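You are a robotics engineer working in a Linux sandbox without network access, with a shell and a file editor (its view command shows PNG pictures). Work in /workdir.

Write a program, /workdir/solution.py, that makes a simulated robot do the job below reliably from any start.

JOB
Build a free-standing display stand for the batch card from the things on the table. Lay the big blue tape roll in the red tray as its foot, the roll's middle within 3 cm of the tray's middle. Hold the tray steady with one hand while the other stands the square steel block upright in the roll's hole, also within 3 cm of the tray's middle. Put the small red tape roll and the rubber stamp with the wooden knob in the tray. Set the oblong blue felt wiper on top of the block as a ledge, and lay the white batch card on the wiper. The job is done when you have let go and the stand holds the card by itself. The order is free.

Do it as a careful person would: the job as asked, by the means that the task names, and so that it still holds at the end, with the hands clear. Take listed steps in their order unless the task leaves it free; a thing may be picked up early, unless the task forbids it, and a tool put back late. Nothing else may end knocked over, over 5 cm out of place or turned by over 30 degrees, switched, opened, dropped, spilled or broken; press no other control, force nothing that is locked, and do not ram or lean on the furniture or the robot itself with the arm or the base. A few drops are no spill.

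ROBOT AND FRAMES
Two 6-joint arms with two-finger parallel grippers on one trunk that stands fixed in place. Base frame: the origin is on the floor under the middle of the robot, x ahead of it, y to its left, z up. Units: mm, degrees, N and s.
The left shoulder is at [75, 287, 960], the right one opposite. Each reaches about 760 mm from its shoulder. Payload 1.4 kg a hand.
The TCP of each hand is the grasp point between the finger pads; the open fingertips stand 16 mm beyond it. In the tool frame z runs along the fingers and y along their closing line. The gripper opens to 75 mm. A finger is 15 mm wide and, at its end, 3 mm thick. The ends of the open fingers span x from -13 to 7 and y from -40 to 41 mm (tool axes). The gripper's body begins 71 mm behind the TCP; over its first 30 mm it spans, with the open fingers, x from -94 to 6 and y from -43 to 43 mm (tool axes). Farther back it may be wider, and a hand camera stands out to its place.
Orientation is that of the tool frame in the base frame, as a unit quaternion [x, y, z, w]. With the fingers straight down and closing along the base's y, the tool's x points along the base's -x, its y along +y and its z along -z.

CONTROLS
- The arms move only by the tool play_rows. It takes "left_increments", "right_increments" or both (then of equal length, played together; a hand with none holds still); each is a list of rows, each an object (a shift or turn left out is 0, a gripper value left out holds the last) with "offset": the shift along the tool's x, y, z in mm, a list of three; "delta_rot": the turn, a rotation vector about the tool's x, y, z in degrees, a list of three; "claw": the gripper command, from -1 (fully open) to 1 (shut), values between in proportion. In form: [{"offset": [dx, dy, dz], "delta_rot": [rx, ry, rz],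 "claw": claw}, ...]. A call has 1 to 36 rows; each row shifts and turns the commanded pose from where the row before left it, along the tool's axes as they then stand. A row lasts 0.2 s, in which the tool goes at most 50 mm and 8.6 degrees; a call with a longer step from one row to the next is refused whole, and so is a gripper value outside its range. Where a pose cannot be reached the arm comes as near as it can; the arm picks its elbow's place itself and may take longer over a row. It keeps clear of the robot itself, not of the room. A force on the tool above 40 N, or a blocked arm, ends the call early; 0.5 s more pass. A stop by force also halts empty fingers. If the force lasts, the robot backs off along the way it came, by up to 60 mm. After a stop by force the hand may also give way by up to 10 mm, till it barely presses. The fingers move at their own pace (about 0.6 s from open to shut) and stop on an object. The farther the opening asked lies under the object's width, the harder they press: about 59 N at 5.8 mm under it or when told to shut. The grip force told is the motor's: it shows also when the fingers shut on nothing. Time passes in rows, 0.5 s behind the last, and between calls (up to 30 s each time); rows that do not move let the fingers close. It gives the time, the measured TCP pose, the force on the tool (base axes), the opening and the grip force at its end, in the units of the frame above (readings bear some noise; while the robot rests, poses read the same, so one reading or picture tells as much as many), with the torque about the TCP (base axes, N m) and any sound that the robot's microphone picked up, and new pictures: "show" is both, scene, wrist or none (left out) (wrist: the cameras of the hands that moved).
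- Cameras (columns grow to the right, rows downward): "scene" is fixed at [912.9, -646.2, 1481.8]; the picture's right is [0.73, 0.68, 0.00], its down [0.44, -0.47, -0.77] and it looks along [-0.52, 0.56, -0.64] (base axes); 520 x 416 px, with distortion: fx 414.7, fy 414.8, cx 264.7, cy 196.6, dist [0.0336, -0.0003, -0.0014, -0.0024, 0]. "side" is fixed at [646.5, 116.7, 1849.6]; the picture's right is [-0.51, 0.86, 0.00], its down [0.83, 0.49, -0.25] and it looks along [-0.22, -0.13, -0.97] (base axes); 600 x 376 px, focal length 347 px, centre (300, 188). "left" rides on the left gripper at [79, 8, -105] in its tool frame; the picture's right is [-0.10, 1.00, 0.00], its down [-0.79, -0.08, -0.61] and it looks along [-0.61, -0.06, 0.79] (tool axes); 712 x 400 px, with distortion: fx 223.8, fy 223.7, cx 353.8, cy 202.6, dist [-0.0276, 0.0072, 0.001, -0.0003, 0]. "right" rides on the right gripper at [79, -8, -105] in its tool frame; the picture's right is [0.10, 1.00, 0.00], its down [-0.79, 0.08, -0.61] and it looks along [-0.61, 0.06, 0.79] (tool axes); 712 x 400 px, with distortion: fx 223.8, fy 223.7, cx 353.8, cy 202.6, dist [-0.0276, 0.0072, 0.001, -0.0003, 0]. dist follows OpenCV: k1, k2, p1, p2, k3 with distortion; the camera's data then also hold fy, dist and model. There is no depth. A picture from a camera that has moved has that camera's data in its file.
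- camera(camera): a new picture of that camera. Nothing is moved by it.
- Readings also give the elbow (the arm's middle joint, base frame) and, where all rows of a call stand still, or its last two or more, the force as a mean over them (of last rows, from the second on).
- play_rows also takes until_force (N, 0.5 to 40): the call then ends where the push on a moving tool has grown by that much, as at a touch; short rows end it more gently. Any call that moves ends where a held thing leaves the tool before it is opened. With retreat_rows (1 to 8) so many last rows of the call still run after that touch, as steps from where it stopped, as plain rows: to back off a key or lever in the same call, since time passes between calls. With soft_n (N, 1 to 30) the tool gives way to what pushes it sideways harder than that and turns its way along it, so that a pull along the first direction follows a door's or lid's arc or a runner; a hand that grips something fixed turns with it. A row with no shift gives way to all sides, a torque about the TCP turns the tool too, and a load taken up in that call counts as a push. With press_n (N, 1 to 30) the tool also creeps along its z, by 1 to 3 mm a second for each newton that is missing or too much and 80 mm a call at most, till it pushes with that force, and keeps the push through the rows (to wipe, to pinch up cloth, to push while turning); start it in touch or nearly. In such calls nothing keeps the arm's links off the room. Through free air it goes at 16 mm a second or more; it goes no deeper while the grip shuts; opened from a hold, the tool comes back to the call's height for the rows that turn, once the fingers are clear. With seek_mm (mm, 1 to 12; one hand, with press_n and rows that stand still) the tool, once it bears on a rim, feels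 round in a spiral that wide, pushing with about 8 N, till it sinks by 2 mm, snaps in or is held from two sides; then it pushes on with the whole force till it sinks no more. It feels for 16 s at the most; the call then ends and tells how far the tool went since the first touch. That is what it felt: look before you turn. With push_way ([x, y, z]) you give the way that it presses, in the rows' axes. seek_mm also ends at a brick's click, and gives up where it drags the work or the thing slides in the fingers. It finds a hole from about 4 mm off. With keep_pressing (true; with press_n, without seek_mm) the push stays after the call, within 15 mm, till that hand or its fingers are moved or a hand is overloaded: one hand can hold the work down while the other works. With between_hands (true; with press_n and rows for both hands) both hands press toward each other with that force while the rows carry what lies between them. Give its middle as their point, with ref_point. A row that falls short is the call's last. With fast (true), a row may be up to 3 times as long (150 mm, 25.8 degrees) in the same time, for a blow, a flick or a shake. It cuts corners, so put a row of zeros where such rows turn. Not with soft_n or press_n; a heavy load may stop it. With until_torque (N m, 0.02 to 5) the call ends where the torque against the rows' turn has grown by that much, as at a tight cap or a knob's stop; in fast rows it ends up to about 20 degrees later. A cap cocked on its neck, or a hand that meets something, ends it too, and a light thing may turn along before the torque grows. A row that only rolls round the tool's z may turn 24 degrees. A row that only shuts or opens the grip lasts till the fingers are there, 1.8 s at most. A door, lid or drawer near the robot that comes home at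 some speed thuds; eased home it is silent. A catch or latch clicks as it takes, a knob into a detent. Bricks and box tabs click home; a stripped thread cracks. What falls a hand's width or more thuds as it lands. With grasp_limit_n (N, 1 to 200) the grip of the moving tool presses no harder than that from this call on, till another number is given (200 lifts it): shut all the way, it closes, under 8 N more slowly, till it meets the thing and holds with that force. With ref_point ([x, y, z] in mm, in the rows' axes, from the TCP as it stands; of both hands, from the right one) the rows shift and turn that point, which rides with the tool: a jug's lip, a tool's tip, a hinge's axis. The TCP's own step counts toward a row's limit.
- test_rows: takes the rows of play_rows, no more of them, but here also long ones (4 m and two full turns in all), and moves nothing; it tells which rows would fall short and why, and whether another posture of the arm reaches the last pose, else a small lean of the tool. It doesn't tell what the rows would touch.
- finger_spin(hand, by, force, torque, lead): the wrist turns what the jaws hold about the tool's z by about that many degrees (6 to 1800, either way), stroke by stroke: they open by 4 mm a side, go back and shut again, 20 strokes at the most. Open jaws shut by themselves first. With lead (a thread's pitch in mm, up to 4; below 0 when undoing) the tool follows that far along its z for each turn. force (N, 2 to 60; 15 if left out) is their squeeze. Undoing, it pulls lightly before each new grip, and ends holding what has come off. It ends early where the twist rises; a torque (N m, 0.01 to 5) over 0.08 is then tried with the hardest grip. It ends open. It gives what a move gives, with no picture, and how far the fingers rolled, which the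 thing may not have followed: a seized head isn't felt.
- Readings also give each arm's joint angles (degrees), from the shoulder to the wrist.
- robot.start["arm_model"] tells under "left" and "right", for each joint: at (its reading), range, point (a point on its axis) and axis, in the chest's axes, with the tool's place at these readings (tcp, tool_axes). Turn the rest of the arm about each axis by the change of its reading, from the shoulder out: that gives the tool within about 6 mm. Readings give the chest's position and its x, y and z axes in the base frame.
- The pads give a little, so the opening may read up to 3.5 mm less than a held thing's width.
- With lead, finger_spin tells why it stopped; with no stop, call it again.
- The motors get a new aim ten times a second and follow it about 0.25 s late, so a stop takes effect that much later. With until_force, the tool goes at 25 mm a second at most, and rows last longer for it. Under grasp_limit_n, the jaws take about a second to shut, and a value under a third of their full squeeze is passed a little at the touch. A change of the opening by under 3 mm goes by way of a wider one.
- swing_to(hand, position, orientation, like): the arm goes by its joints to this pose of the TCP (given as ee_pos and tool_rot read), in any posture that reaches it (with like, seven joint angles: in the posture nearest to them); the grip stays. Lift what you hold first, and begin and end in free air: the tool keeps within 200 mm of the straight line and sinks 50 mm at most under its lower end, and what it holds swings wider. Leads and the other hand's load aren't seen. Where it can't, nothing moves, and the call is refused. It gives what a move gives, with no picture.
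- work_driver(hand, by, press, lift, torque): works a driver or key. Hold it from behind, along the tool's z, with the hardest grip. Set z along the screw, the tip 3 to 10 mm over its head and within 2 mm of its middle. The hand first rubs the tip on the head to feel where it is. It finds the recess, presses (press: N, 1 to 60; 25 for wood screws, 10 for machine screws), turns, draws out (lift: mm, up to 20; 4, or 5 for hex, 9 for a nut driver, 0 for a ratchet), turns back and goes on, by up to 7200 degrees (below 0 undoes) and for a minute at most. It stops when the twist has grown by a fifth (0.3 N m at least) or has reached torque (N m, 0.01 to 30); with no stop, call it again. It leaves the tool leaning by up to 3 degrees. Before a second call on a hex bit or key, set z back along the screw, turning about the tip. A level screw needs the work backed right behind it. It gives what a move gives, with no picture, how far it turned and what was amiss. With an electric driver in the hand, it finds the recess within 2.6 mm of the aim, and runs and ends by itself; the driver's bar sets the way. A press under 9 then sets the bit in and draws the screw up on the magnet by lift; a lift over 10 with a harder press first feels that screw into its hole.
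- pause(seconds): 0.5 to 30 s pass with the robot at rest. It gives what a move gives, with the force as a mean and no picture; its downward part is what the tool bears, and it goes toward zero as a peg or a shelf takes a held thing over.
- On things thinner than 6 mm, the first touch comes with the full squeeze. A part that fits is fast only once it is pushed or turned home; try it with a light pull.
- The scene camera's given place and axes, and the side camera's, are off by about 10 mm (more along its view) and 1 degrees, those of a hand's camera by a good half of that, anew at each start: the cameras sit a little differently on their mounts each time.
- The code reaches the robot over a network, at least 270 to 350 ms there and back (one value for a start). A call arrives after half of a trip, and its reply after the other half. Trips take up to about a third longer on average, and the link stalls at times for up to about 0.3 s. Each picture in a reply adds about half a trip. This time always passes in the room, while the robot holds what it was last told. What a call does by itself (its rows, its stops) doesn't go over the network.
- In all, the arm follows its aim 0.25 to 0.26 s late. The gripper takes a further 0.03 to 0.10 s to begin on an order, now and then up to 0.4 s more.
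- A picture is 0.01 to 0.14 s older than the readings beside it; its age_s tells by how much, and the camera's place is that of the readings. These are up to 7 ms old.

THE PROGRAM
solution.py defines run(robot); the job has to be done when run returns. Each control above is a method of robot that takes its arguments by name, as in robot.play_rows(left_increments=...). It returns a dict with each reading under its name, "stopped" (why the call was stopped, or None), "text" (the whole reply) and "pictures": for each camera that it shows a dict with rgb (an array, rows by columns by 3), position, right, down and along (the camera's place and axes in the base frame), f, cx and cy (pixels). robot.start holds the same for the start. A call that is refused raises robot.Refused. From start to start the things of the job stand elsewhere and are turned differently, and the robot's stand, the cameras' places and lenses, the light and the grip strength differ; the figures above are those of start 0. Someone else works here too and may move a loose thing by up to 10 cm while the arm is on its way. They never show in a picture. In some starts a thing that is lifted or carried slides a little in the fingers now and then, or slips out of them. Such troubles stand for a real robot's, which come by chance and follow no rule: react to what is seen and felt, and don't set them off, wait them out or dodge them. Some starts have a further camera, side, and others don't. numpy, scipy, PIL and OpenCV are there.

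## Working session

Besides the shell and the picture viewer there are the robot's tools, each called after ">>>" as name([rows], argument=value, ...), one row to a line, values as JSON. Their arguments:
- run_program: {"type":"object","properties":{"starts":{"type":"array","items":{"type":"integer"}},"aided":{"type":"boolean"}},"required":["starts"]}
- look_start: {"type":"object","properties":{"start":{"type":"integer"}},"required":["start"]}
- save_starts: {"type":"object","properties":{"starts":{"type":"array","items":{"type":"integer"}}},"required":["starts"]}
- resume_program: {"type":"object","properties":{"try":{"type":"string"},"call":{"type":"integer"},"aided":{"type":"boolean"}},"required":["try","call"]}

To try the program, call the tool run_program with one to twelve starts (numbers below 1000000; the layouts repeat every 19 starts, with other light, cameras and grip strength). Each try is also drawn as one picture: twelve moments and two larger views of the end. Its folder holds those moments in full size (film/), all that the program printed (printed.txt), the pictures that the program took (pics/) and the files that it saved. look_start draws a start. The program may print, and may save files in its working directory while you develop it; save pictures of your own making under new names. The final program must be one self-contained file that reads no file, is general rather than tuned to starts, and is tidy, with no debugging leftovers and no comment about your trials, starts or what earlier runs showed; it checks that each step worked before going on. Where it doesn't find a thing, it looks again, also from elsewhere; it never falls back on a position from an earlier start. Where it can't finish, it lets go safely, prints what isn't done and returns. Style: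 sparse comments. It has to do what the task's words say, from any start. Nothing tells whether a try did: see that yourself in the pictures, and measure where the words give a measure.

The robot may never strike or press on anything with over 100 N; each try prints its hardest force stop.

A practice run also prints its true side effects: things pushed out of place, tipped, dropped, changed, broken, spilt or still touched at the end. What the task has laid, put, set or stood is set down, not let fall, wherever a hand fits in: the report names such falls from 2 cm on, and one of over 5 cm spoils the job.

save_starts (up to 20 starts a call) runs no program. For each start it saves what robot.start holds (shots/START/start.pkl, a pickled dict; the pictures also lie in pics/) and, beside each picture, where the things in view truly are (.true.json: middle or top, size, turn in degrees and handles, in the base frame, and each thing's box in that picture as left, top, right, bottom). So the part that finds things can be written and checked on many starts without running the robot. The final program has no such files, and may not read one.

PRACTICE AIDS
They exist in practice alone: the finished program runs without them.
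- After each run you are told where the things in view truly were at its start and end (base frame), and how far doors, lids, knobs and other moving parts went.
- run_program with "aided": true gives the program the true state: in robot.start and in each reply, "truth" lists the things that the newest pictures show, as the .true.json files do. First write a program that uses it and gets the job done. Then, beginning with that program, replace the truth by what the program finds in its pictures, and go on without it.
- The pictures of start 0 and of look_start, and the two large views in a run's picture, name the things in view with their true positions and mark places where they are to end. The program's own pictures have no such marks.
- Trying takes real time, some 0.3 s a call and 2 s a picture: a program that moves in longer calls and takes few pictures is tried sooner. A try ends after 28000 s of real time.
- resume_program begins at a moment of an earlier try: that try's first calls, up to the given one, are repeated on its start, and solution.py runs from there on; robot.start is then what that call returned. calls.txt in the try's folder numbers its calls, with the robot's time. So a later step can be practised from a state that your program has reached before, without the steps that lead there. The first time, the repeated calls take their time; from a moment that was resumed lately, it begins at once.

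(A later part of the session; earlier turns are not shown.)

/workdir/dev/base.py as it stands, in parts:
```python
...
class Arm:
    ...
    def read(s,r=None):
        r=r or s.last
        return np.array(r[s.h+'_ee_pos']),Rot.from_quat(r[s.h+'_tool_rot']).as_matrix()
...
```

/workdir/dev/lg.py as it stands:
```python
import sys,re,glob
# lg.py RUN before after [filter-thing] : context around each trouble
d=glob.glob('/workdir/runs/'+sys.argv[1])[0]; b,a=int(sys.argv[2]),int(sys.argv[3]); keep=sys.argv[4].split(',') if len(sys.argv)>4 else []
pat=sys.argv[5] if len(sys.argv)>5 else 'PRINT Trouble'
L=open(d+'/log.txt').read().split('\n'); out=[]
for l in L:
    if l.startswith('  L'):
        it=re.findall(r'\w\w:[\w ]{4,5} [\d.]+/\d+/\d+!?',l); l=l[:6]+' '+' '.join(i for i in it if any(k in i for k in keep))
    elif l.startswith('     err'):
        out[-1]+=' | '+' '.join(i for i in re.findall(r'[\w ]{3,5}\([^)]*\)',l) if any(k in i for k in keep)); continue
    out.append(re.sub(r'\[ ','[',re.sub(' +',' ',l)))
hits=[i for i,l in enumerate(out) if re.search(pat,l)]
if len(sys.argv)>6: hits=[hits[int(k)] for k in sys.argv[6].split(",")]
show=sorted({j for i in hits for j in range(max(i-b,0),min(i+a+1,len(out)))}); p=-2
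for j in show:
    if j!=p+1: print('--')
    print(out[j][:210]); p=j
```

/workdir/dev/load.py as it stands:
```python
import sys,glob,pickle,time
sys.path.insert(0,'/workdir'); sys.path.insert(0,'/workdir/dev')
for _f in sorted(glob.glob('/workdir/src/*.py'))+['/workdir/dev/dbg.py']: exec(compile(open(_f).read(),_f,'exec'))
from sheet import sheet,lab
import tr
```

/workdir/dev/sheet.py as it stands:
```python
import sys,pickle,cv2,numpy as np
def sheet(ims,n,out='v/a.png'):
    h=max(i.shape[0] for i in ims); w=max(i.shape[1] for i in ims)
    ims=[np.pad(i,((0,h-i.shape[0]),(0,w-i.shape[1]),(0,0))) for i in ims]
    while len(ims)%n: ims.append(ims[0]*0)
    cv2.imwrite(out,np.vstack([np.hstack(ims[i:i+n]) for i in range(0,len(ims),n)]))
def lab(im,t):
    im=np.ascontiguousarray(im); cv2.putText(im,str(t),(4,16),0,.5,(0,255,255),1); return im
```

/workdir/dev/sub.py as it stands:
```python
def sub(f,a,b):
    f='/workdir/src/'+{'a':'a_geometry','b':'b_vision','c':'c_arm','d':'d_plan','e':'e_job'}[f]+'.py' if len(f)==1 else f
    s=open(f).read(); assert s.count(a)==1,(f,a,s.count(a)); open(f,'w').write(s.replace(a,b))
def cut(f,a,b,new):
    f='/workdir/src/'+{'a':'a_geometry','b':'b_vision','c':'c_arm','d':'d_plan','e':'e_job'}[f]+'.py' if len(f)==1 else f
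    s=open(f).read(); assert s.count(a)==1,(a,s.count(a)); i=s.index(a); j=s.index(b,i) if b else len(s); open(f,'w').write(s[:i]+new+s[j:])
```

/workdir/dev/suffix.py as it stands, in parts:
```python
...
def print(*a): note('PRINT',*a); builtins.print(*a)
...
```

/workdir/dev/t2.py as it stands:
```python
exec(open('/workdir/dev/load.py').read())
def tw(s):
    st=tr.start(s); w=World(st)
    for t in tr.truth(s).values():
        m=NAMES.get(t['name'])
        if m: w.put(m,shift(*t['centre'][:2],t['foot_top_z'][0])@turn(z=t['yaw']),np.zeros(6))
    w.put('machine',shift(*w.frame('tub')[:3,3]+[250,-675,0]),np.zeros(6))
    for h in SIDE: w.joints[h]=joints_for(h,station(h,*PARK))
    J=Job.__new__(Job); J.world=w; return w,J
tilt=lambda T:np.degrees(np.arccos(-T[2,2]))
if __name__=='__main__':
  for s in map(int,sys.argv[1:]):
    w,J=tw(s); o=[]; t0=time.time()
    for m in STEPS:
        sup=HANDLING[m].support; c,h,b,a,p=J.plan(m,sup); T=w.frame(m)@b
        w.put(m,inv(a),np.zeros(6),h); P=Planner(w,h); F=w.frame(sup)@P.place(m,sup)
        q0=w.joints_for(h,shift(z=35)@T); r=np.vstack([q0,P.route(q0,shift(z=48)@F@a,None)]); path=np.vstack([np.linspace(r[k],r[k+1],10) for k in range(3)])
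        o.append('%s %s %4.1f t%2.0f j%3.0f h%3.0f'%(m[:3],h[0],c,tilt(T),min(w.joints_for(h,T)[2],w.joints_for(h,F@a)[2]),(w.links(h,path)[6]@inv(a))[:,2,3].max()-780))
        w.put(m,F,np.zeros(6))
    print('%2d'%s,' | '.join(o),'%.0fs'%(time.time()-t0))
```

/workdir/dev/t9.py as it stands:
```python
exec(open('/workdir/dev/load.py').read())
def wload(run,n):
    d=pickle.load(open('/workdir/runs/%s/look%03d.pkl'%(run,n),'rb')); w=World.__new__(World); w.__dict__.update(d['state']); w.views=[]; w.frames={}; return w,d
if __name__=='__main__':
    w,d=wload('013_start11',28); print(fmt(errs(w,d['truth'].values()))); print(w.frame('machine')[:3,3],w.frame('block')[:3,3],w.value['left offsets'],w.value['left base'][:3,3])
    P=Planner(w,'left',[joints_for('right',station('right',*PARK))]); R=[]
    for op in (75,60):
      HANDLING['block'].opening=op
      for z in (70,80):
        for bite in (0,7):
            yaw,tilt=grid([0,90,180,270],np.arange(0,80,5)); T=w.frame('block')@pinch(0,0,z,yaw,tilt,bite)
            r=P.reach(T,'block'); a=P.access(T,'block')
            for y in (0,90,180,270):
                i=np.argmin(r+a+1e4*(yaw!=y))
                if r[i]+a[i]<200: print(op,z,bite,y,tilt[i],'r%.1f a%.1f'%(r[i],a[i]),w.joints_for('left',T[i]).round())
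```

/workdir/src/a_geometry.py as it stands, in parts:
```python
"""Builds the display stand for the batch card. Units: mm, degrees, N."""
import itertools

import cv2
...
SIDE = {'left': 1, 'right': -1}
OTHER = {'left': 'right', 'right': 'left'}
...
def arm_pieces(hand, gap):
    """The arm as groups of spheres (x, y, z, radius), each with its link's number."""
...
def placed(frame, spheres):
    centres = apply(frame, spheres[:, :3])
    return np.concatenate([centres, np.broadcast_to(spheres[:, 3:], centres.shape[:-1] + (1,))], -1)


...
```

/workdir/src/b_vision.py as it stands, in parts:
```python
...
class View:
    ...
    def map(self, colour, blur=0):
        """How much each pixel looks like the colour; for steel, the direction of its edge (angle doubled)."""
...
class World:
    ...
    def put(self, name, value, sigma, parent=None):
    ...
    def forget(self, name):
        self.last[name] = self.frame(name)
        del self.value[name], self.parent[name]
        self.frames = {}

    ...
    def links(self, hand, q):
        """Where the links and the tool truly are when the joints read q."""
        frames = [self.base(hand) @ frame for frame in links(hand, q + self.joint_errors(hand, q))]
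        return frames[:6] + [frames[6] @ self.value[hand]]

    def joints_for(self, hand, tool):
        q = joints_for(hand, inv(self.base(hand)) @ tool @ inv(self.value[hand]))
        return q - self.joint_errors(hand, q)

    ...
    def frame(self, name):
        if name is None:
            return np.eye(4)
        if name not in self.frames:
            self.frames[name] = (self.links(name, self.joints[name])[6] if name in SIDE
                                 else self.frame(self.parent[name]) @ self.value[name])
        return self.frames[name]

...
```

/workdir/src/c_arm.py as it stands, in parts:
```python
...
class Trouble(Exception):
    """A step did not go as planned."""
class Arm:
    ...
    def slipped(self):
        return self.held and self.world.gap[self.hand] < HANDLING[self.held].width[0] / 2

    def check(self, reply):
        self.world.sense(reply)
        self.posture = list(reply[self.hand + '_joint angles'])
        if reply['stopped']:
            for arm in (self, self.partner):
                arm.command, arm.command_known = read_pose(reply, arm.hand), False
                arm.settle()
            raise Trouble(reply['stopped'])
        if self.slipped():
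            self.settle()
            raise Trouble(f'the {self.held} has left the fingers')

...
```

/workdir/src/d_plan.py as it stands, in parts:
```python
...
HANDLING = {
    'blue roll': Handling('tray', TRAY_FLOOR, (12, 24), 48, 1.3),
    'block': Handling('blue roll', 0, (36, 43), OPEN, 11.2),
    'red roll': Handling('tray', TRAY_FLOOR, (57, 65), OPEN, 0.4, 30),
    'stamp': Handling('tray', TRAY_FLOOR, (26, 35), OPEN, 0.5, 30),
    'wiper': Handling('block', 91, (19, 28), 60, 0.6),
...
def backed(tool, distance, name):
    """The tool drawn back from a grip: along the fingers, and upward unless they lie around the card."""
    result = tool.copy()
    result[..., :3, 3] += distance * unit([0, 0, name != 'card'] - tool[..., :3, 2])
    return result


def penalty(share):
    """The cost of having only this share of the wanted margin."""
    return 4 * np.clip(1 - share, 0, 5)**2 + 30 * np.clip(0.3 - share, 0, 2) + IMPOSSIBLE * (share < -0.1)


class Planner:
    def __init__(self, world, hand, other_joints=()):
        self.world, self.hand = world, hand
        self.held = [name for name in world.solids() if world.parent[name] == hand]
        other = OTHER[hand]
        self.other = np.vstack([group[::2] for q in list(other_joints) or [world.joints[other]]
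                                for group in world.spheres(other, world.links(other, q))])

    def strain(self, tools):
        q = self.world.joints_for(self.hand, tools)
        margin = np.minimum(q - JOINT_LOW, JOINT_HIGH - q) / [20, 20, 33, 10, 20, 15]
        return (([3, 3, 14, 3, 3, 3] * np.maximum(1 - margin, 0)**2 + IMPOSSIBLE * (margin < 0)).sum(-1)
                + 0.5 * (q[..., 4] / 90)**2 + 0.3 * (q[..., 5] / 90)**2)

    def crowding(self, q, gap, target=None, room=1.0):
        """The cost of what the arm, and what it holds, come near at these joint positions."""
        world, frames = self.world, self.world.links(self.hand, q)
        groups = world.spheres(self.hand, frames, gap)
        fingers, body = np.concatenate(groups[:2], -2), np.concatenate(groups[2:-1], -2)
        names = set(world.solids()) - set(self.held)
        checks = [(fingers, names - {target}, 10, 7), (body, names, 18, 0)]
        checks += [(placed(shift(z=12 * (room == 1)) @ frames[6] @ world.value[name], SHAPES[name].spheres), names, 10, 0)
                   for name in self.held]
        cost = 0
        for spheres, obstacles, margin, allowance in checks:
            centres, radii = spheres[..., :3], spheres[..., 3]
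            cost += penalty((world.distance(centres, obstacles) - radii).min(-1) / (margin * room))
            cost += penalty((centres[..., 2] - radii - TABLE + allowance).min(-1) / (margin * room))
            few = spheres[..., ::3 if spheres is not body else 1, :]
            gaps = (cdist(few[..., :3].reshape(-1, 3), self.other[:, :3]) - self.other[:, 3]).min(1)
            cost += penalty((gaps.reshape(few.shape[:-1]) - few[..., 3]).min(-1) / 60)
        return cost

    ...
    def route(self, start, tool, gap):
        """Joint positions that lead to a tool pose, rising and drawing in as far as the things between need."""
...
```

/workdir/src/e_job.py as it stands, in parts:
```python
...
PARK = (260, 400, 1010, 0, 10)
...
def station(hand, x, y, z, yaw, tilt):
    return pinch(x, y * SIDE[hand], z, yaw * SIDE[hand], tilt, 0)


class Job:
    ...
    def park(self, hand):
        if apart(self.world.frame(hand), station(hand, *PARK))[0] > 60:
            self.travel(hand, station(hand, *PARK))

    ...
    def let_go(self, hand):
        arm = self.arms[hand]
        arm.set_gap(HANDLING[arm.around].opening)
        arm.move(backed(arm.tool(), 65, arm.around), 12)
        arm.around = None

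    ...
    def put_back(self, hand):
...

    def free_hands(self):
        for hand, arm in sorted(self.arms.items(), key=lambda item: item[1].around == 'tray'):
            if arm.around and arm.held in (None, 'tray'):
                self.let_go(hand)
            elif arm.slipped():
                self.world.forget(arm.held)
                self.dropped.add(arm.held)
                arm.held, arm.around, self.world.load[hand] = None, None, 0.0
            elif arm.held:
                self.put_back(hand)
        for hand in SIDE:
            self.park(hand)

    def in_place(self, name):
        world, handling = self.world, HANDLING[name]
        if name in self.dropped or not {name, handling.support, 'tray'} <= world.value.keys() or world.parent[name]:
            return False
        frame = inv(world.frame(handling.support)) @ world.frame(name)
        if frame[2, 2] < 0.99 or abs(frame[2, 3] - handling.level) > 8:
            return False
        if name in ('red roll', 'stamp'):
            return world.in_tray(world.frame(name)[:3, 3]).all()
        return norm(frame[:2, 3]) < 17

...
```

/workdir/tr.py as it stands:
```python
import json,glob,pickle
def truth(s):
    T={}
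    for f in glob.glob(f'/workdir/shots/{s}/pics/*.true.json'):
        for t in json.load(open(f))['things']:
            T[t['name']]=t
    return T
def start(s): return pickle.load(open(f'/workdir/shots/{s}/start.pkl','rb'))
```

```bash
cd /workdir && grep -n "best\|>> transfer\|PRINT\|FIND card\|offsets" runs/015_start38/log.txt | cut -c1-170 | tail -32; python dev/lg.py 015_start38 42 22 card,wiper "does not get"
```

```text
177:>> transfer ['stamp', 'tray']
178:  .. best ('left', 'stamp', 100.0, 'tilt 45', [-40, 55, 62, 16, 0, 1]) 0.0s
179:  .. best ('right', 'stamp', 0.1, 'tilt 30', [22, 52, 63, 42, -2, 2]) 0.1s
196:  .. best ('right', 'stamp', 0.0, 'tilt 30', [22, 52, 63, 41, -2, 2]) 0.1s
212:  .. best ('left', 'wiper', 100.0, 'tilt 60', [-29, 32, 100, -13, -2, 2]) 0.0s
213:  .. best ('right', 'wiper', 3.3, 'tilt 45', [31, 51, 56, 34, 1, -2]) 0.1s
214:>> transfer ['wiper', 'block']
215:  .. best ('left', 'wiper', 100.0, 'tilt 60', [-29, 32, 100, -13, -2, 2]) 0.0s
216:  .. best ('right', 'wiper', 3.3, 'tilt 45', [31, 51, 56, 34, 1, -2]) 0.1s
232:  .. best ('right', 'wiper', 0.5, 'tilt 45', [31, 51, 58, 33, 1, -2]) 0.0s
247:  .. best ('left', 'card', 2.3, 'tilt 90', [-9, 49, 114, -74, -47, -90]) 0.1s
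248:  .. best ('right', 'wiper', 2.0, 'tilt 55', [32, 21, 90, 21, -1, 0]) 0.0s
249:  .. best ('right', 'card', 2.1, 'tilt 90', [29, 45, 121, -70, 12, -91]) 0.1s
250:  .. best ('left', 'wiper', 2.0, 'tilt 55', [-25, 12, 102, 12, -11, 9]) 0.0s
251:>> transfer ['card', 'wiper']
252:  .. best ('left', 'card', 2.3, 'tilt 90', [-9, 49, 114, -74, -47, -90]) 0.1s
253:  .. best ('right', 'wiper', 2.0, 'tilt 55', [32, 21, 90, 21, -1, 0]) 0.0s
254:  .. best ('right', 'card', 2.1, 'tilt 90', [29, 45, 121, -70, 12, -91]) 0.1s
255:  .. best ('left', 'wiper', 2.0, 'tilt 55', [-25, 12, 102, 12, -11, 9]) 0.0s
277:  .. best ('right', 'card', 0.9, 'tilt 90', [26, 47, 121, -72, 20, -90]) 0.0s
296:PRINT Trouble: the right hand does not get to its place
346:FIND card new [(-0.08, [535, 207, 780], 2), (-0.28, [589, 217, 781], 3), (-0.29, [535, 207, 780], 2), (-0.31, [589, 217, 781], 3)] 60.2s
347:PRINT Trouble: not found: card
378:FIND card new [(0.1, [522, 215, 811], 54), (-0.18, [539, 211, 801], 11), (-0.32, [584, 218, 781], 4), (-0.39, [543, 204, 800], 14)] 97.7s
379:PRINT Trouble: not found: card
410:FIND card new [(-0.09, [760, -455, 810], 0), (-0.09, [760, -380, 810], 0), (-0.16, [542, 210, 792], 6), (-0.21, [541, 208, 792], 6)] 98.4s
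415:PRINT Trouble: not in place: card
446:FIND card new [(-0.05, [553, 203, 791], 9), (-0.06, [534, 207, 780], 2), (-0.1, [765, -347, 810], 0), (-0.15, [534, 207, 780], 2)] 92.4s
451:PRINT Trouble: not in place: card
455:PRINT Not done: card
457:left offsets [ 0.2  1.7 -1.1  0.9 -1.  -0.5] give [0.0, 0.08, -0.02, 0.06, 0.03, 0.0]
458:right offsets [-0.5  0.7 -2.5 -4.8  0.6  0.7] give [0.0, 0.0, 0.03, 0.04, -0.0, 0.0]
--
 .. best ('right', 'card', 2.1, 'tilt 90', [29, 45, 121, -70, 12, -91]) 0.1s
 .. best ('left', 'wiper', 2.0, 'tilt 55', [-25, 12, 102, 12, -11, 9]) 0.0s
#163 t320.5 right 22 pos [263 -385 1007] q [-21 -5 102 80 4 -23] lag [-0.2 -0. -0.1 0.3 -0.1 -0.2] mm [1.3 1. -0.8] F [3 0 2] gap 60.0 0.1
#164 t326.0 left 22 pos [495 71 1001] q [-25 12 101 12 -11 9] lag [-0. -0.3 0.2 -0.7 0. -0.1] mm [-1. 0.7 -2.7] F [-3 3 -1] gap 74.7 0.0
 L53 le:wiper 0.62/311/0
>> pick ['right', 'card']
>> grasp ['right', 'card']
#166 t335.0 right 36 pos [396 180 839] q [66 51 100 -33 -26 -82] lag [-0.4 5.1 -4.5 -1. 0.7 -0.2] mm [-7.9 -10.6 19.9] F [-2 -4 3] gap 27.1 0.0
#167 t337.4 right 8 pos [401 190 816] q [66 57 95 -34 -26 -82] lag [-0.4 -0.2 -0.3 0.2 0.8 -0.2] mm [-3.3 -0.8 -2.8] F [-2 -3 3] gap 27.1 0.0
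 L54 ri:card 0.99/227/1
#169 t340.2 right 7 pos [431 214 803] q [64 64 83 -30 -24 -82] lag [0.1 -0.3 0. 0.3 -0.1 0.3] mm [0.4 -0.6 -2.5] F [-2 -4 2] gap 27.1 0.1
 L55 ri:card 0.99/239/0
#171 t342.5 right 4 pos [429 215 805] q [64 64 83 -29 -24 -82] lag [0. 0. -0.1 -0.1 -0. 0.2] mm [-0.3 -0.6 -1. ] F [3 5 -5] gap 27.1 0.1
 L56 ri:card 0.99/238/7
 .. close_in [3.1 2. 0.8 -0.4 0.1 -0.3] 0.2s
#173 t345.3 right 7 pos [451 236 795] q [63 71 70 -24 -23 -82] lag [0.1 -0.1 0.2 -0.4 0. -0.2] mm [0.5 -0.7 -1.5] F [-2 -5 2] gap 27.1 0.0
 L57 ri:card 0.92/264/0
 .. close_in [-0.2 1.7 0.1 -0.4 -0.1 0.2] 0.1s
#175 t348.5 right 3 pos [456 241 809] q [63 71 69 -27 -23 -83] lag [0.1 -0.1 0.8 2.8 0.2 0.3] mm [5.2 5.7 14.1] F [-1 -1 2] gap 3.6 13.3
#176 t349.8 right 2 pos [456 242 809] q [63 71 69 -27 -23 -83] lag [0.1 -0.1 0.8 2.8 0.2 0.3] mm [5.2 5.7 14.1] F [-2 0 2] gap 3.8 13.1
#177 t352.4 right 9 pos [453 235 830] q [63 66 72 -21 -23 -83] lag [0.2 0.1 -0.1 0.1 -0.2 0.5] mm [1.9 -0.8 0.7] F [2 1 -2] gap 2.0 19.3
 L58 ri:card 0.84/175/1
>> set_down ['right', 'card', 'wiper']
 .. best ('right', 'card', 0.9, 'tilt 90', [26, 47, 121, -72, 20, -90]) 0.0s
#179 t356.7 right 26 pos [519 128 883] q [49 49 98 -38 -7 -86] lag [-22.6 -11.7 23.7 -25. 26.3 -4.8] mm [-45.3 164.4 -57. ] F [2 3 -2] gap 2.0 18.7
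 ODD #179 play_rows None ['right hand out of reach, approached as far as the arm can: row 12 (row 12: the arm would meet the other arm; short by 4.0 mm and 0.0 degrees)']
 L59 ri:card 0.70/176/0 le:wiper 0.68/249/0 le:card 1.00/95/4
#182 t359.2 right 22 pos [517 163 882] q [52 53 88 -31 -10 -84] lag [-25.2 -13.1 33.6 -34.8 28.8 -6.7] mm [-46.5 198.5 -42.7] F [-4 -4 1] gap 2.0 19.3
 ODD #182 play_rows None ['right hand out of reach, approached as far as the arm can: row 2 (row 2: the arm would meet the other arm; short by 22.0 mm and 2.0 degrees)']
 L60 ri:card 0.69/181/0 le:wiper 0.55/206/0
#185 t361.5 right 25 pos [517 164 882] q [52 53 88 -31 -10 -84] lag [-25. -12.7 33.7 -35.7 29.1 -6.9] mm [-45.2 196.4 -42.7] F [-4 -5 2] gap 2.0 19.2
 ODD #185 play_rows None ['right hand out of reach, approached as far as the arm can: row 1 (row 1: the arm would meet the other arm; short by 37.0 mm and 3.0 degrees)']
 L61 ri:card 0.66/181/0 le:wiper 0.56/202/0
#188 t363.8 right 25 pos [517 164 882] q [52 53 88 -31 -10 -84] lag [-25. -12.6 33.7 -36.1 29.1 -6.9] mm [-45.1 196.4 -42.6] F [-2 -4 2] gap 2.0 18.9
 ODD #188 play_rows None ['right hand out of reach, approached as far as the arm can: row 1 (row 1: the arm would meet the other arm; short by 37.0 mm and 3.0 degrees)']
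 L62 ri:card 0.58/181/0 le:wiper 0.55/206/0
#191 t366.1 right 25 pos [517 164 882] q [52 53 88 -31 -10 -84] lag [-25.1 -12.6 33.7 -36.1 29.1 -6.9] mm [-45.1 196.5 -42.6] F [-2 -4 2] gap 2.0 18.9
 ODD #191 play_rows None ['right hand out of reach, approached as far as the arm can: row 1 (row 1: the arm would meet the other arm; short by 37.0 mm and 3.0 degrees)']
 L63 ri:card 0.58/181/0 le:wiper 0.59/206/0
#194 t368.4 right 25 pos [517 164 882] q [52 53 88 -31 -10 -84] lag [-25.1 -12.7 33.8 -36. 29.1 -6.8] mm [-44.9 196.7 -43. ] F [-2 -5 2] gap 2.0 19.2
 ODD #194 play_rows None ['right hand out of reach, approached as far as the arm can: row 1 (row 1: the arm would meet the other arm; short by 38.0 mm and 3.0 degrees)']
 L64 ri:card 0.64/181/0 le:wiper 0.60/206/0
PRINT Trouble: the right hand does not get to its place
>> free_hands []
>> put_back ['right']
#197 t370.8 right 3 pos [517 164 882] q [52 53 88 -31 -10 -84] lag [0. -0. 0. 0. -0.1 -0. ] mm [0.2 0. -0.3] F [-3 -4 2] gap 2.0 19.5
 ODD #197 play_rows None ['right hand out of reach, approached as far as the arm can: row 1 (row 1: the arm would meet the other arm; short by 36.0 mm and 3.0 degrees)']
#198 t372.0 right 9 pos [516 163 878] q [52 53 88 -30 -10 -83] lag [0. -4.7 -0.7 4.7 0.1 -0.4] mm [-0.4 -1.2 -39.4] F [-3 -4 2] gap 2.0 19.0
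 ODD #198 play_rows None ['right hand out of reach, approached as far as the arm can: row 2 (row 2: the arm would meet the other arm; short by 9.0 mm and 2.0 degrees)']
#199 t373.4 right 11 pos [516 163 878] q [52 54 88 -30 -10 -83] lag [11.6 12.6 -16.5 5.4 -13.8 0.1] mm [62.9 -81.4 33.3] F [-2 -4 2] gap 2.0 19.5
 ODD #199 play_rows None ['right hand out of reach, approached as far as the arm can: row 1 (row 1: the arm would meet the other arm; short by 32.0 mm and 2.0 degrees)']
#200 t374.4 right 16 pos [533 140 866] q [48 53 90 -31 -6 -83] lag [14.9 17.2 -19.8 2.8 -17.4 0.1] mm [79.4 -104.3 51.3] F [6 7 -4] gap 2.0 19.7
 ODD #200 play_rows None ['right hand out of reach, approached as far as the arm can: row 1 (row 1: the arm would meet the other arm; short by 8.0 mm and 0.0 degrees)']
#201 t375.5 right 36 pos [533 140 865] q [48 53 90 -31 -6 -83] lag [14.9 18.9 -20.6 1.9 -17.4 0.1] mm [79.3 -104.3 62.3] F [3 3 -4] gap 2.0 19.0
 ODD #201 play_rows None ['right hand out of reach, approached as far as the arm can: row 1 (row 1: the arm would meet the other arm; short by 25.0 mm and 1.0 degrees)']
#202 t378.7 right 12 pos [525 150 869] q [50 53 89 -31 -7 -83] lag [13.5 18.9 -20.2 1.9 -16.4 0.2] mm [71. -94.1 65.7] F [-2 -3 0] gap 2.0 19.0
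#203 t380.2 right 3 pos [534 144 868] q [48 54 88 -30 -7 -76] lag [14.8 18.8 -19.1 1.4 -17.1 -7.3] mm [80.6 -100.9 65. ] F [-4 -4 0] gap 2.0 18.3
>> let_go ['right']
#204 t381.8 right 3 pos [534 144 869] q [48 54 88 -31 -7 -76] lag [14.8 18.8 -19.1 1.7 -17.1 -7.3] mm [80.9 -100.5 66.2] F [-1 -1 2] gap 27.0 0.0
#205 t382.9 right 12 pos [535 143 869] q [48 54 88 -31 -7 -76] lag [17.7 6.2 4.7 -9.2 -19.9 -6.5] mm [129. -59.7 49. ] F [-1 -1 1] gap 27.0 0.0
 ODD #205 play_rows None ['right hand out of reach, approached as far as the arm can: row 1 (row 1: the arm would meet the other arm; short by 16.0 mm and 1.0 degrees)']
#206 t388.6 left 23 pos [260 398 1005] q [24 -11 108 73 -3 24] lag [-0.1 0. -0.2 -0. -0.1 -0.1] mm [-0.8 0.3 -0.7] F [1 -1 1] gap 74.7 0.1
#207 t395.7 right 36 pos [488 -455 930] q [-19 54 36 88 6 -39] lag [-2.9 -58.7 66.7 -8.3 -2.3 16.1] mm [224.1 -67.7 -75.9] F [4 -2 0] gap 27.0 0.0
 ODD #207 play_rows None ['right hand out of reach, approached as far as the arm can: row 30 (row 30: joint 4 at its end (1 is at the shoulder); short by 20.0 mm and 5.0 degrees)']
#208 t397.1 right 3 pos [484 -457 931] q [-19 54 37 88 6 -38] lag [-2.5 -58. 65.5 -8.1 -2.3 15.7] mm [220.4 -69.5 -75.3] F [-2 2 -1] gap 27.0 0.1
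```

View /workdir/runs/015_start38/film.png

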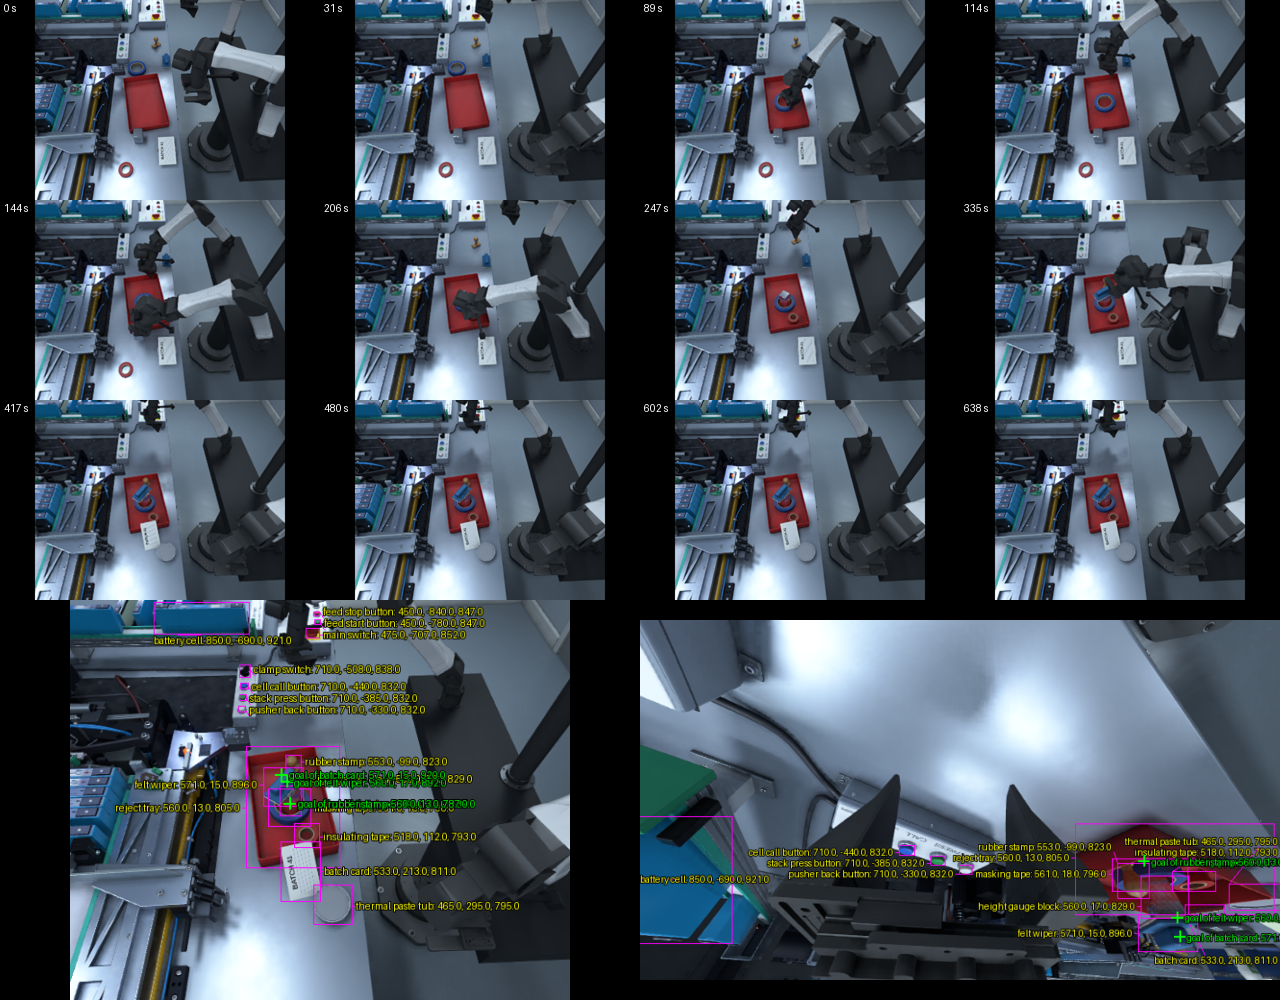

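```bash
cd /workdir; grep -c "out of reach" runs/01[2-5]*/log.txt | grep -v ":0"; grep -h "ODD" runs/01[2-5]*/log.txt | sed 's/#[0-9]*//; s/row [0-9]*//g; s/[0-9.]* mm//g; s/[0-9.]* degrees//g' | cut -c1-170 | sort | uniq -c | sort -rn | head -14
cat > dev/t10.py <<'EOF'
exec(open('/workdir/dev/load.py').read())
import re
def gap(ql,qr):
    S={h:[placed(links(h,q)[l],g) for l,g in arm_pieces(h,40)] for h,q in (('left',ql),('right',qr))}
    D=np.array([[(cdist(a[:,:3],b[:,:3])-a[:,3:]-b[:,3]).min() for b in S['right']] for a in S['left']]); return D.min(),np.unravel_index(D.argmin(),D.shape)
for d in sorted(glob.glob('/workdir/runs/01[2-5]*')):
    R=pickle.load(open(d+'/rec.pkl','rb')); met={int(n) for n in re.findall(r'ODD #(\d+).*meet the other',open(d+'/log.txt').read())}
    q={h:joints_for(h,station(h,*PARK)) for h in SIDE}; G=[]; M=[]
    for r in R:
        q[r['h']]=r['q']; g,ij=gap(q['left'],q['right']); (M if r['n'] in met else G).append((round(g),int(ij[0]),int(ij[1])))
    print(d[-11:],min(G),sorted(set(M))[-6:] or '',end='; ')
EOF
python dev/t10.py; echo; python dev/lg.py 015_start38 0 18 wiper,block "set_down ..right., .wiper"; python dev/lg.py 015_start43 0 18 wiper,block "set_down ..right., .wiper"
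```

```text
runs/013_start10/log.txt:36
runs/014_start31/log.txt:1
runs/015_start38/log.txt:35
     36   ODD  play_rows None ['right hand out of reach, approached as far as the arm can:  (: joint 4 at its end (1 is at the shoulder); short by  and )']
     20   ODD  play_rows None ["right hand out of reach, approached as far as the arm can:  (: the arm can't take that pose from this posture; short by  and )"]
     14   ODD  play_rows None ['right hand out of reach, approached as far as the arm can:  (: the arm would meet the other arm; short by  and )']
      6   ODD  play_rows stopped in  (right hand): the force on the tool passed its limit at 40 N (the readings are from after the stop); the commanded pose is now the measured o
      2   ODD  swing_to stopped (left hand): the held thing left the tool; the commanded pose is now the measured one ['stopped (left hand): the held thing left the tool; the com
      2   ODD  play_rows None ['left hand out of reach, approached as far as the arm can:  (: the arm would meet the other arm; short by  and )']
      1   ODD  play_rows stopped in  (right hand): the force on the tool passed its limit at 40 N (the readings are from after the stop) (hand on the other arm); the commanded po
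      1   ODD  play_rows stopped in  (left hand): the held thing left the tool; the commanded pose is now the measured one []
      1   ODD  play_rows None ['heard: thud']
/012_start0 (47, 0, 0) ; 012_start12 (43, 0, 1) ; /012_start2 (55, 0, 1) ; /012_start3 (61, 0, 2) ; /012_start5 (43, 3, 5) ; /012_start9 (55, 0, 1) ; 013_start10 (2, 6, 3) [(2, 6, 3), (14, 5, 1)]; 013_start11 (306, 2, 5) ; 013_start13 (69, 0, 1) ; 013_start14 (25, 3, 5) ; 013_start15 (59, 0, 2) ; 013_start16 (60, 0, 2) ; 013_start17 (60, 0, 1) ; 013_start18 (61, 3, 0) ; /013_start4 (35, 3, 2) ; /013_start6 (43, 5, 7) ; /013_start7 (43, 0, 3) ; /013_start8 (43, 2, 5) ; 014_start19 (125, 2, 4) ; 014_start20 (75, 2, 4) ; 014_start22 (83, 2, 2) ; 014_start24 (93, 0, 5) ; 014_start25 (62, 0, 2) ; 014_start27 (42, 2, 5) ; 014_start29 (88, 0, 2) ; 014_start30 (68, 0, 2) ; 014_start31 (21, 2, 0) [(17, 5, 7)]; 014_start33 (149, 0, 5) ; 014_start34 (55, 5, 2) ; 014_start35 (60, 0, 2) ; 015_start38 (7, 0, 5) [(-5, 3, 5), (7, 0, 5), (11, 0, 5), (16, 0, 5)]; 015_start39 (71, 0, 1) ; 015_start41 (48, 2, 5) ; 015_start43 (45, 3, 5) ; 015_start45 (50, 0, 1) ; 015_start47 (44, 0, 1) ; 015_start49 (69, 0, 5) ; 015_start50 (42, 0, 1) ; 015_start52 (51, 0, 5) ; 015_start54 (59, 0, 2) ; 015_start55 (60, 0, 1) ; 015_start56 (48, 3, 0) ; 
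--
>> set_down ['right', 'wiper', 'block']
 .. best ('right', 'wiper', 0.5, 'tilt 45', [31, 51, 58, 33, 1, -2]) 0.0s
#150 t298.1 right 32 pos [563 6 933] q [31 51 47 44 1 -2] lag [-0.1 0. -0.7 -0.2 0.1 0.1] mm [-3.2 -0.9 -4.3] F [-6 -4 -2] gap 23.0 59.3
 L49 ri:wiper 0.74/261/1 ri:block 0.80/210/0
#152 t300.5 right 4 pos [568 9 929] q [31 52 47 43 1 -2] lag [-0. -0.3 0.5 -0.4 0. 0.2] mm [0. 0.2 -0.3] F [-4 -2 -1] gap 23.0 59.0
 L50 ri:wiper 0.70/264/0 ri:block 0.84/216/0
 .. close_in [0.6 -0.3 0.1 -0.5 -0.4 0.1] 0.3s
#154 t303.3 right 6 pos [568 10 902] q [31 52 52 37 1 -1] lag [0.1 -0. 0.1 0.2 -0.3 -0.2] mm [0.7 0.8 0.6] F [0 -1 2] gap 23.0 59.1
 L51 ri:wiper 0.67/261/0 ri:block 0.78/183/0
 .. close_in [-2.1 -0.4 0. -0.2 0.3 0.4] 0.2s
#156 t306.3 right 7 pos [567 9 893] q [31 51 57 33 0 -2] lag [-0. 0.6 -0.9 0.7 0.2 -0.1] mm [-0.2 -0.4 1.4] F [6 3 0] gap 23.0 58.8
#157 t307.5 right 2 pos [566 9 892] q [32 51 57 33 0 -2] lag [-0.1 0.5 -0.7 0.4 0.3 0.2] mm [-0.8 -0.2 1. ] F [0 0 -2] gap 23.0 59.0
>> let_go ['right']
#158 t309.2 right 3 pos [567 9 893] q [31 51 57 33 0 -2] lag [-0. 0.5 -0.6 0.4 0.3 0.1] mm [0. -0.8 1.7] F [-1 -1 -2] gap 60.0 0.1
#159 t312.4 right 12 pos [547 -5 950] q [31 44 56 41 0 -2] lag [0. -0.2 0.3 -0.2 0.2 0.4] mm [0.8 -0.6 -0.9] F [0 -1 -2] gap 60.0 0.0
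 L52 sc:wiper 0.98/67/0 sc:block 0.40/23/0! si:wiper 0.28/25/0! ri:wiper 0.77/269/0
 .. best ('left', 'card', 2.3, 'tilt 90', [-9, 49, 114, -74, -47, -90]) 0.1s
 .. best ('right', 'wiper', 2.0, 'tilt 55', [32, 21, 90, 21, -1, 0]) 0.0s
 .. best ('right', 'card', 2.1, 'tilt 90', [29, 45, 121, -70, 12, -91]) 0.1s
--
>> set_down ['right', 'wiper', 'block']
 .. best ('right', 'wiper', 0.0, 'tilt 51', [27, 49, 65, 16, -3, 0]) 0.0s
#159 t316.6 right 36 pos [593 -77 943] q [25 42 63 33 -12 15] lag [2.4 5.3 -7.1 -7.3 8.7 -15. ] mm [-26.3 -57. -11.6] F [-9 -4 -3] gap 23.2 54.3
#160 t320.5 right 15 pos [617 -20 953] q [28 48 56 26 -3 0] lag [-0.1 -0.1 -0. -0.5 0.1 -0.1] mm [-1.6 -0.4 -2.4] F [-6 -3 -1] gap 23.2 53.6
 L53 ri:wiper 0.88/255/12 ri:block 0.80/267/0
#162 t322.9 right 4 pos [620 -19 944] q [27 50 53 28 -2 0] lag [-0. 0.2 -1.2 1.1 0.1 0.2] mm [0. -0.3 -3.5] F [-8 -4 -3] gap 23.2 53.9
 L54 ri:wiper 0.80/256/0 ri:block 0.84/286/0
 .. close_in [1.6 3.2 1.9 -0.5 0.1 -0.5] 0.2s
#164 t325.6 right 6 pos [622 -21 918] q [27 51 57 24 -2 0] lag [-0. -0.2 0.2 -0.3 -0.1 -0.3] mm [-0.6 0.4 -1.1] F [1 1 1] gap 23.2 54.2
 L55 ri:wiper 0.79/256/0 ri:block 0.87/213/0
 .. close_in [1.2 1.3 0.2 0.1 0.2 0.1] 0.2s
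#166 t328.4 right 6 pos [625 -20 912] q [27 51 58 21 -2 0] lag [-0.1 -0.3 0.6 0.3 0.1 -0.1] mm [2.5 1.7 1.5] F [1 2 1] gap 23.2 53.9
#167 t329.6 right 2 pos [625 -19 911] q [27 51 59 21 -2 0] lag [-0.1 -0.1 -0. 0.8 0. -0.1] mm [2. 1.8 0.8] F [0 0 2] gap 23.2 53.6
>> let_go ['right']
#168 t331.3 right 3 pos [624 -20 910] q [27 51 59 21 -2 0] lag [-0.1 -0.1 -0.2 0.9 0. -0.1] mm [1.6 1.6 -0.4] F [0 0 2] gap 60.5 0.2
#169 t334.5 right 12 pos [597 -34 967] q [27 42 62 28 -2 0] lag [-0. 0.1 -0.6 0.3 -0. -0.1] mm [-1.2 -0.1 -2.2] F [5 3 0] gap 60.5 0.0
 L56 sc:wiper 1.00/98/4 sc:block 0.42/22/0! si:wiper 0.81/32/0 ri:wiper 0.95/318/1 ri:block 0.76/136/0
 .. best ('left', 'card', 2.1, 'tilt 90', [-15, 52, 107, -72, -33, -89]) 0.1s
 .. best ('right', 'wiper', 2.0, 'tilt 55', [21, 26, 82, 19, 14, -11]) 0.1s
```

```bash
cd /workdir && cat > dev/t11.py <<'EOF'
exec(open('/workdir/dev/t9.py').read().split("if __name__")[0])
for n in map(int,sys.argv[2:]):
    w,d=wload(sys.argv[1],n); print('before L%d'%n,list(d['pics']),*[(m[:4],(w.frame(m)[:3,3]-w.frame('tray')[:3,3]).round(1).tolist()) for m in ('blue roll','block','wiper')],(inv(w.frame('right'))@w.frame('wiper'))[:3,3])
EOF
python dev/t11.py 015_start38 47 48 49 50 51 52 53 54 60 66 72; cat dev/sh.py | head -20; python - <<'EOF'
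import cv2,numpy as np
d='/workdir/runs/015_start38/'
ims=[cv2.resize(cv2.imread(d+f)[y:y+240,x:x+300],None,fx=2,fy=2,interpolation=cv2.INTER_CUBIC) for f,x,y in (('L49_right.jpg',206,110),('L51_right.jpg',206,110),('L52_right.jpg',206,110),('L53_left.jpg',206,80))]
cv2.imwrite('/workdir/v/a.png',np.vstack([np.hstack(ims[:2]),np.hstack(ims[2:])]))
EOF
```

```text
before L47 ['right'] ('blue', [0.7, 4.7, 4.0]) ('bloc', [-0.8, 4.7, 4.0]) ('wipe', [-139.1, -315.3, 0.0]) [22.   0.5 26.6]
before L48 ['right'] ('blue', [0.7, 4.6, 4.0]) ('bloc', [-0.8, 4.6, 4.0]) ('wipe', [-140.3, -314.8, 32.1]) [22.6 -0.  26.6]
before L49 ['right'] ('blue', [0.7, 4.4, 4.0]) ('bloc', [-0.8, 4.4, 4.0]) ('wipe', [-5.2, 3.6, 136.3]) [21.1 -0.2 26.1]
before L50 ['right'] ('blue', [0.6, 4.9, 4.0]) ('bloc', [-0.9, 5.0, 4.0]) ('wipe', [-0.8, 4.9, 130.9]) [21.1 -0.1 25.6]
before L51 ['right'] ('blue', [0.6, 5.1, 4.0]) ('bloc', [-1.0, 5.2, 4.0]) ('wipe', [-0.4, 6.4, 104.5]) [21.1 -0.  25.5]
before L52 ['scene', 'side', 'right'] ('blue', [0.3, 5.1, 4.0]) ('bloc', [-1.1, 5.4, 4.0]) ('wipe', [-1.1, 5.4, 95.0]) [45.4  0.9 84.3]
before L53 ['left'] ('blue', [0.8, 5.2, 4.0]) ('bloc', [-0.8, 5.4, 4.0]) ('wipe', [0.1, 4.9, 95.0]) [-272.4  412.5  188.2]
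before L54 ['right'] ('blue', [1.2, 5.1, 4.0]) ('bloc', [-0.6, 5.2, 4.0]) ('wipe', [0.6, 4.8, 95.0]) [257.8 -51.4  19.9]
before L60 ['right', 'left'] ('blue', [1.4, 6.1, 4.0]) ('bloc', [-0.5, 6.2, 4.0]) ('wipe', [0.8, 6.3, 95.0]) [159.5  26.6 -41.2]
before L66 ['left'] ('blue', [0.8, 5.2, 4.0]) ('bloc', [-0.6, 5.1, 4.0]) ('wipe', [9.4, 4.0, 95.0]) [-223.6  432.7   98.5]
before L72 ['left'] ('blue', [0.8, 5.5, 4.0]) ('bloc', [-0.4, 4.7, 4.0]) ('wipe', [11.8, 2.5, 95.0]) [-226.2  433.4   92.4]
import sys,glob,cv2; sys.path.insert(0,'dev')
from sheet import *
d=glob.glob('runs/'+sys.argv[1])[0]; fs=[]
for a in sys.argv[2:]:
    n,_,c=a.partition(':'); fs+=sorted(glob.glob(f'{d}/L{int(n):03d}_{c}*.jpg'))
sheet([lab(cv2.imread(f),f.split('/')[-1][:-4]) for f in fs],2 if len(fs)<7 else 3)[ WARN:0@0.006] global loadsave.cpp:275 findDecoder imread_('/workdir/runs/015_start38/L49_right.jpg'): can't open/read file: check file path/integrity
Traceback (most recent call last):
  File "<stdin>", line 3, in <module>
TypeError: 'NoneType' object is not subscriptable
```

View /workdir/v/a.png

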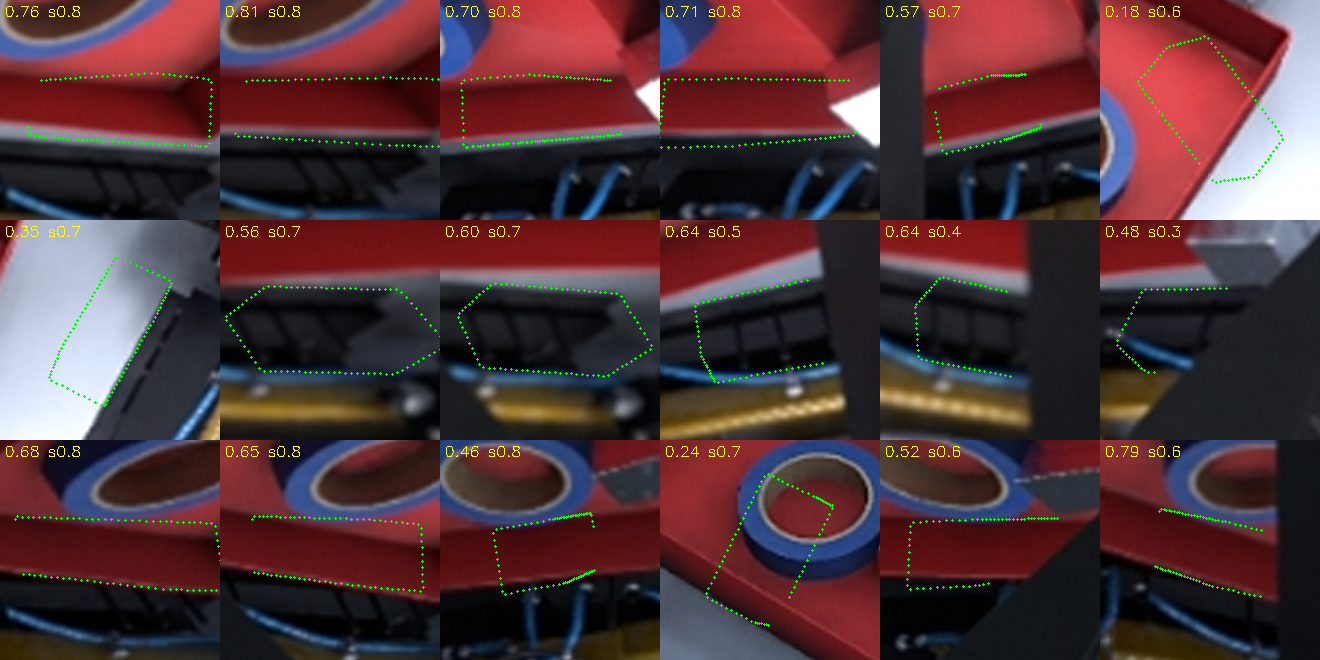

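```bash
cd /workdir && cat > /tmp/e4.py <<'EOF'
exec(open('/workdir/dev/sub.py').read())
sub('c',"""        if reply['stopped']:
""","""        if reply['stopped'] or 'out of reach' in reply['text']:
""")
sub('c',"raise Trouble(reply['stopped'])","raise Trouble(reply['stopped'] or f'the {self.hand} hand has fallen short')")
sub('d',"group[::2] for q in","group[::1 + len(group) // 10] for q in")
sub('d',"np.concatenate(groups[2:-1], -2)","np.concatenate(groups[2:], -2)")
sub('d',"cost += penalty((gaps.reshape(few.shape[:-1]) - few[..., 3]).min(-1) / 60)","cost += penalty((gaps.reshape(few.shape[:-1]) - few[..., 3] - 24).min(-1) / 40)")
sub('d',"+ 0.5 * (q[..., 4] / 90)**2 + 0.3 * (q[..., 5] / 90)**2)","+ (q / 90)**2 @ [1, 0, 0, 0, 0.5, 0.3])")
cut('e',"    def free_hands(self):","    def in_place","""    def free(self, hand):
        arm = self.arms[hand]
        if arm.around and arm.held in (None, 'tray'):
            self.let_go(hand)
        elif arm.slipped():
            self.world.forget(arm.held)
            self.dropped.add(arm.held)
            arm.held, arm.around, self.world.load[hand] = None, None, 0.0
        elif arm.held:
            self.put_back(hand)
        self.park(hand)

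    def free_hands(self):
        first, second = sorted(SIDE, key=lambda hand: {None: 0, 'tray': 2}.get(self.arms[hand].around, 1))
        with contextlib.suppress(Trouble):
            self.free(first)
        self.free(second)
        self.free(first)

""")
sub('a',"import itertools\n","import contextlib\nimport itertools\n")
sub('/workdir/dev/t2.py',"        w.put(m,inv(a),np.zeros(6),h); P=Planner(w,h);","""        o_=OTHER[h]; w.joints[o_]=joints_for(o_,station(o_,*PARK)) if p is None else w.joints_for(o_,w.frame('tray')@p if m=='block' else p)
        Planner(w,h).route(joints_for(h,station(h,*PARK)),backed(T,70,m),HANDLING[m].opening)
        w.put(m,inv(a),np.zeros(6),h); P=Planner(w,h);""")
EOF
python /tmp/e4.py && (python dev/t2.py 0 1 2 3 4 5 6 7 8 > /tmp/a.txt 2>&1 & python dev/t2.py 9 10 11 12 13 14 15 16 17 18 > /tmp/b.txt 2>&1; wait; cat /tmp/a.txt /tmp/b.txt | sed 's/ h *[0-9]*//g')
```

```text
 0 blu r  0.5 t35 j 68 | blo l  2.3 t51 j 88 | red l  0.4 t35 j 65 | sta r  0.3 t25 j 66 | wip r  2.2 t40 j 60 | car l  5.1 t71 j114 6s
 1 blu r  0.6 t35 j 55 | blo l  0.9 t40 j 59 | red l  4.7 t51 j 48 | sta r  0.2 t25 j 66 | wip r  0.5 t35 j 64 | car l  5.1 t71 j111 6s
 2 blu r  0.5 t35 j 65 | blo l  1.3 t45 j 63 | red l  0.4 t20 j 64 | sta r  0.3 t20 j 78 | wip r  1.8 t45 j 68 | car l  5.1 t71 j114 6s
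 3 blu r  0.4 t25 j 87 | blo l  4.2 t40 j 67 | red l  0.6 t40 j 67 | sta r  0.5 t20 j 65 | wip r  0.8 t20 j 68 | car l  5.2 t71 j119 6s
 4 blu r  0.4 t20 j 61 | blo l  1.4 t20 j 69 | red l  0.4 t20 j 90 | sta r  0.5 t30 j 63 | wip r  0.5 t30 j 65 | car l  5.8 t71 j121 7s
 5 blu r  0.8 t40 j 62 | blo l  1.2 t51 j 62 | red l  0.3 t30 j 63 | sta r  0.3 t25 j 61 | wip r  1.8 t48 j 62 | car l  4.6 t71 j108 6s
 6 blu r  0.2 t20 j 73 | blo l  1.5 t45 j 64 | red l  1.0 t45 j 62 | sta r  0.2 t20 j100 | wip r  0.2 t20 j 83 | car l  4.8 t71 j111 6s
 7 blu r  0.1 t20 j 76 | blo l  1.8 t51 j 60 | red l  1.4 t40 j 71 | sta r  0.4 t20 j102 | wip r  0.2 t20 j 67 | car l  4.7 t71 j110 6s
 8 blu r  0.2 t20 j 61 | blo l  1.8 t45 j 65 | red l  0.5 t20 j 68 | sta r  0.3 t35 j 62 | wip r  0.3 t30 j 65 | car l  4.8 t71 j110 6s
 9 blu r  0.4 t35 j 66 | blo l  1.4 t51 j 56 | red l  1.2 t45 j 60 | sta r  0.3 t25 j 66 | wip r  0.9 t45 j 68 | car l  4.6 t71 j108 7s
10 blu r  0.2 t20 j 61 | blo l  1.4 t45 j 61 | red l  0.7 t40 j 66 | sta r  0.5 t20 j 77 | wip r  1.0 t30 j 67 | car l  4.7 t71 j110 6s
11 blu r  0.5 t25 j 60 | blo l 15.8 t70 j 49 | red l  0.5 t40 j 63 | sta r  0.4 t20 j 89 | wip r  1.3 t35 j 66 | car l  5.1 t71 j115 6s
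12 blu r  1.8 t40 j 59 | blo l  6.4 t60 j 57 | red l  2.4 t48 j 53 | sta r  0.8 t45 j 59 | wip r  1.2 t35 j 67 | car l  4.6 t71 j100 6s
13 blu r  0.2 t25 j 66 | blo l  1.5 t40 j 59 | red l  0.7 t30 j 63 | sta r  0.3 t20 j 63 | wip r  0.4 t30 j 63 | car l  4.9 t71 j111 6s
14 blu r  1.5 t48 j 55 | blo l  1.1 t51 j 62 | red l 18.6 t55 j 45 | sta r  0.4 t30 j 62 | wip r  2.0 t55 j 60 | car l  4.7 t71 j108 6s
15 blu r  0.2 t20 j 70 | blo l  1.6 t35 j 61 | red l  0.7 t20 j 83 | sta r  0.3 t20 j 85 | wip r  0.5 t25 j 69 | car l  5.1 t71 j111 6s
16 blu r  2.2 t48 j 57 | blo l  1.8 t45 j 59 | red l  0.6 t40 j 64 | sta r  0.9 t25 j 63 | wip r  2.4 t51 j 58 | car l  5.1 t71 j111 6s
17 blu r  0.1 t25 j 66 | blo l  1.7 t48 j 59 | red l  0.9 t35 j 56 | sta r  0.4 t30 j 66 | wip r  0.5 t30 j 67 | car l  4.5 t71 j109 6s
18 blu r  0.3 t35 j 60 | blo l  2.7 t48 j 58 | red l  0.3 t30 j 69 | sta r  0.5 t45 j 62 | wip r  0.9 t45 j 65 | car l  4.6 t71 j110 6s
```

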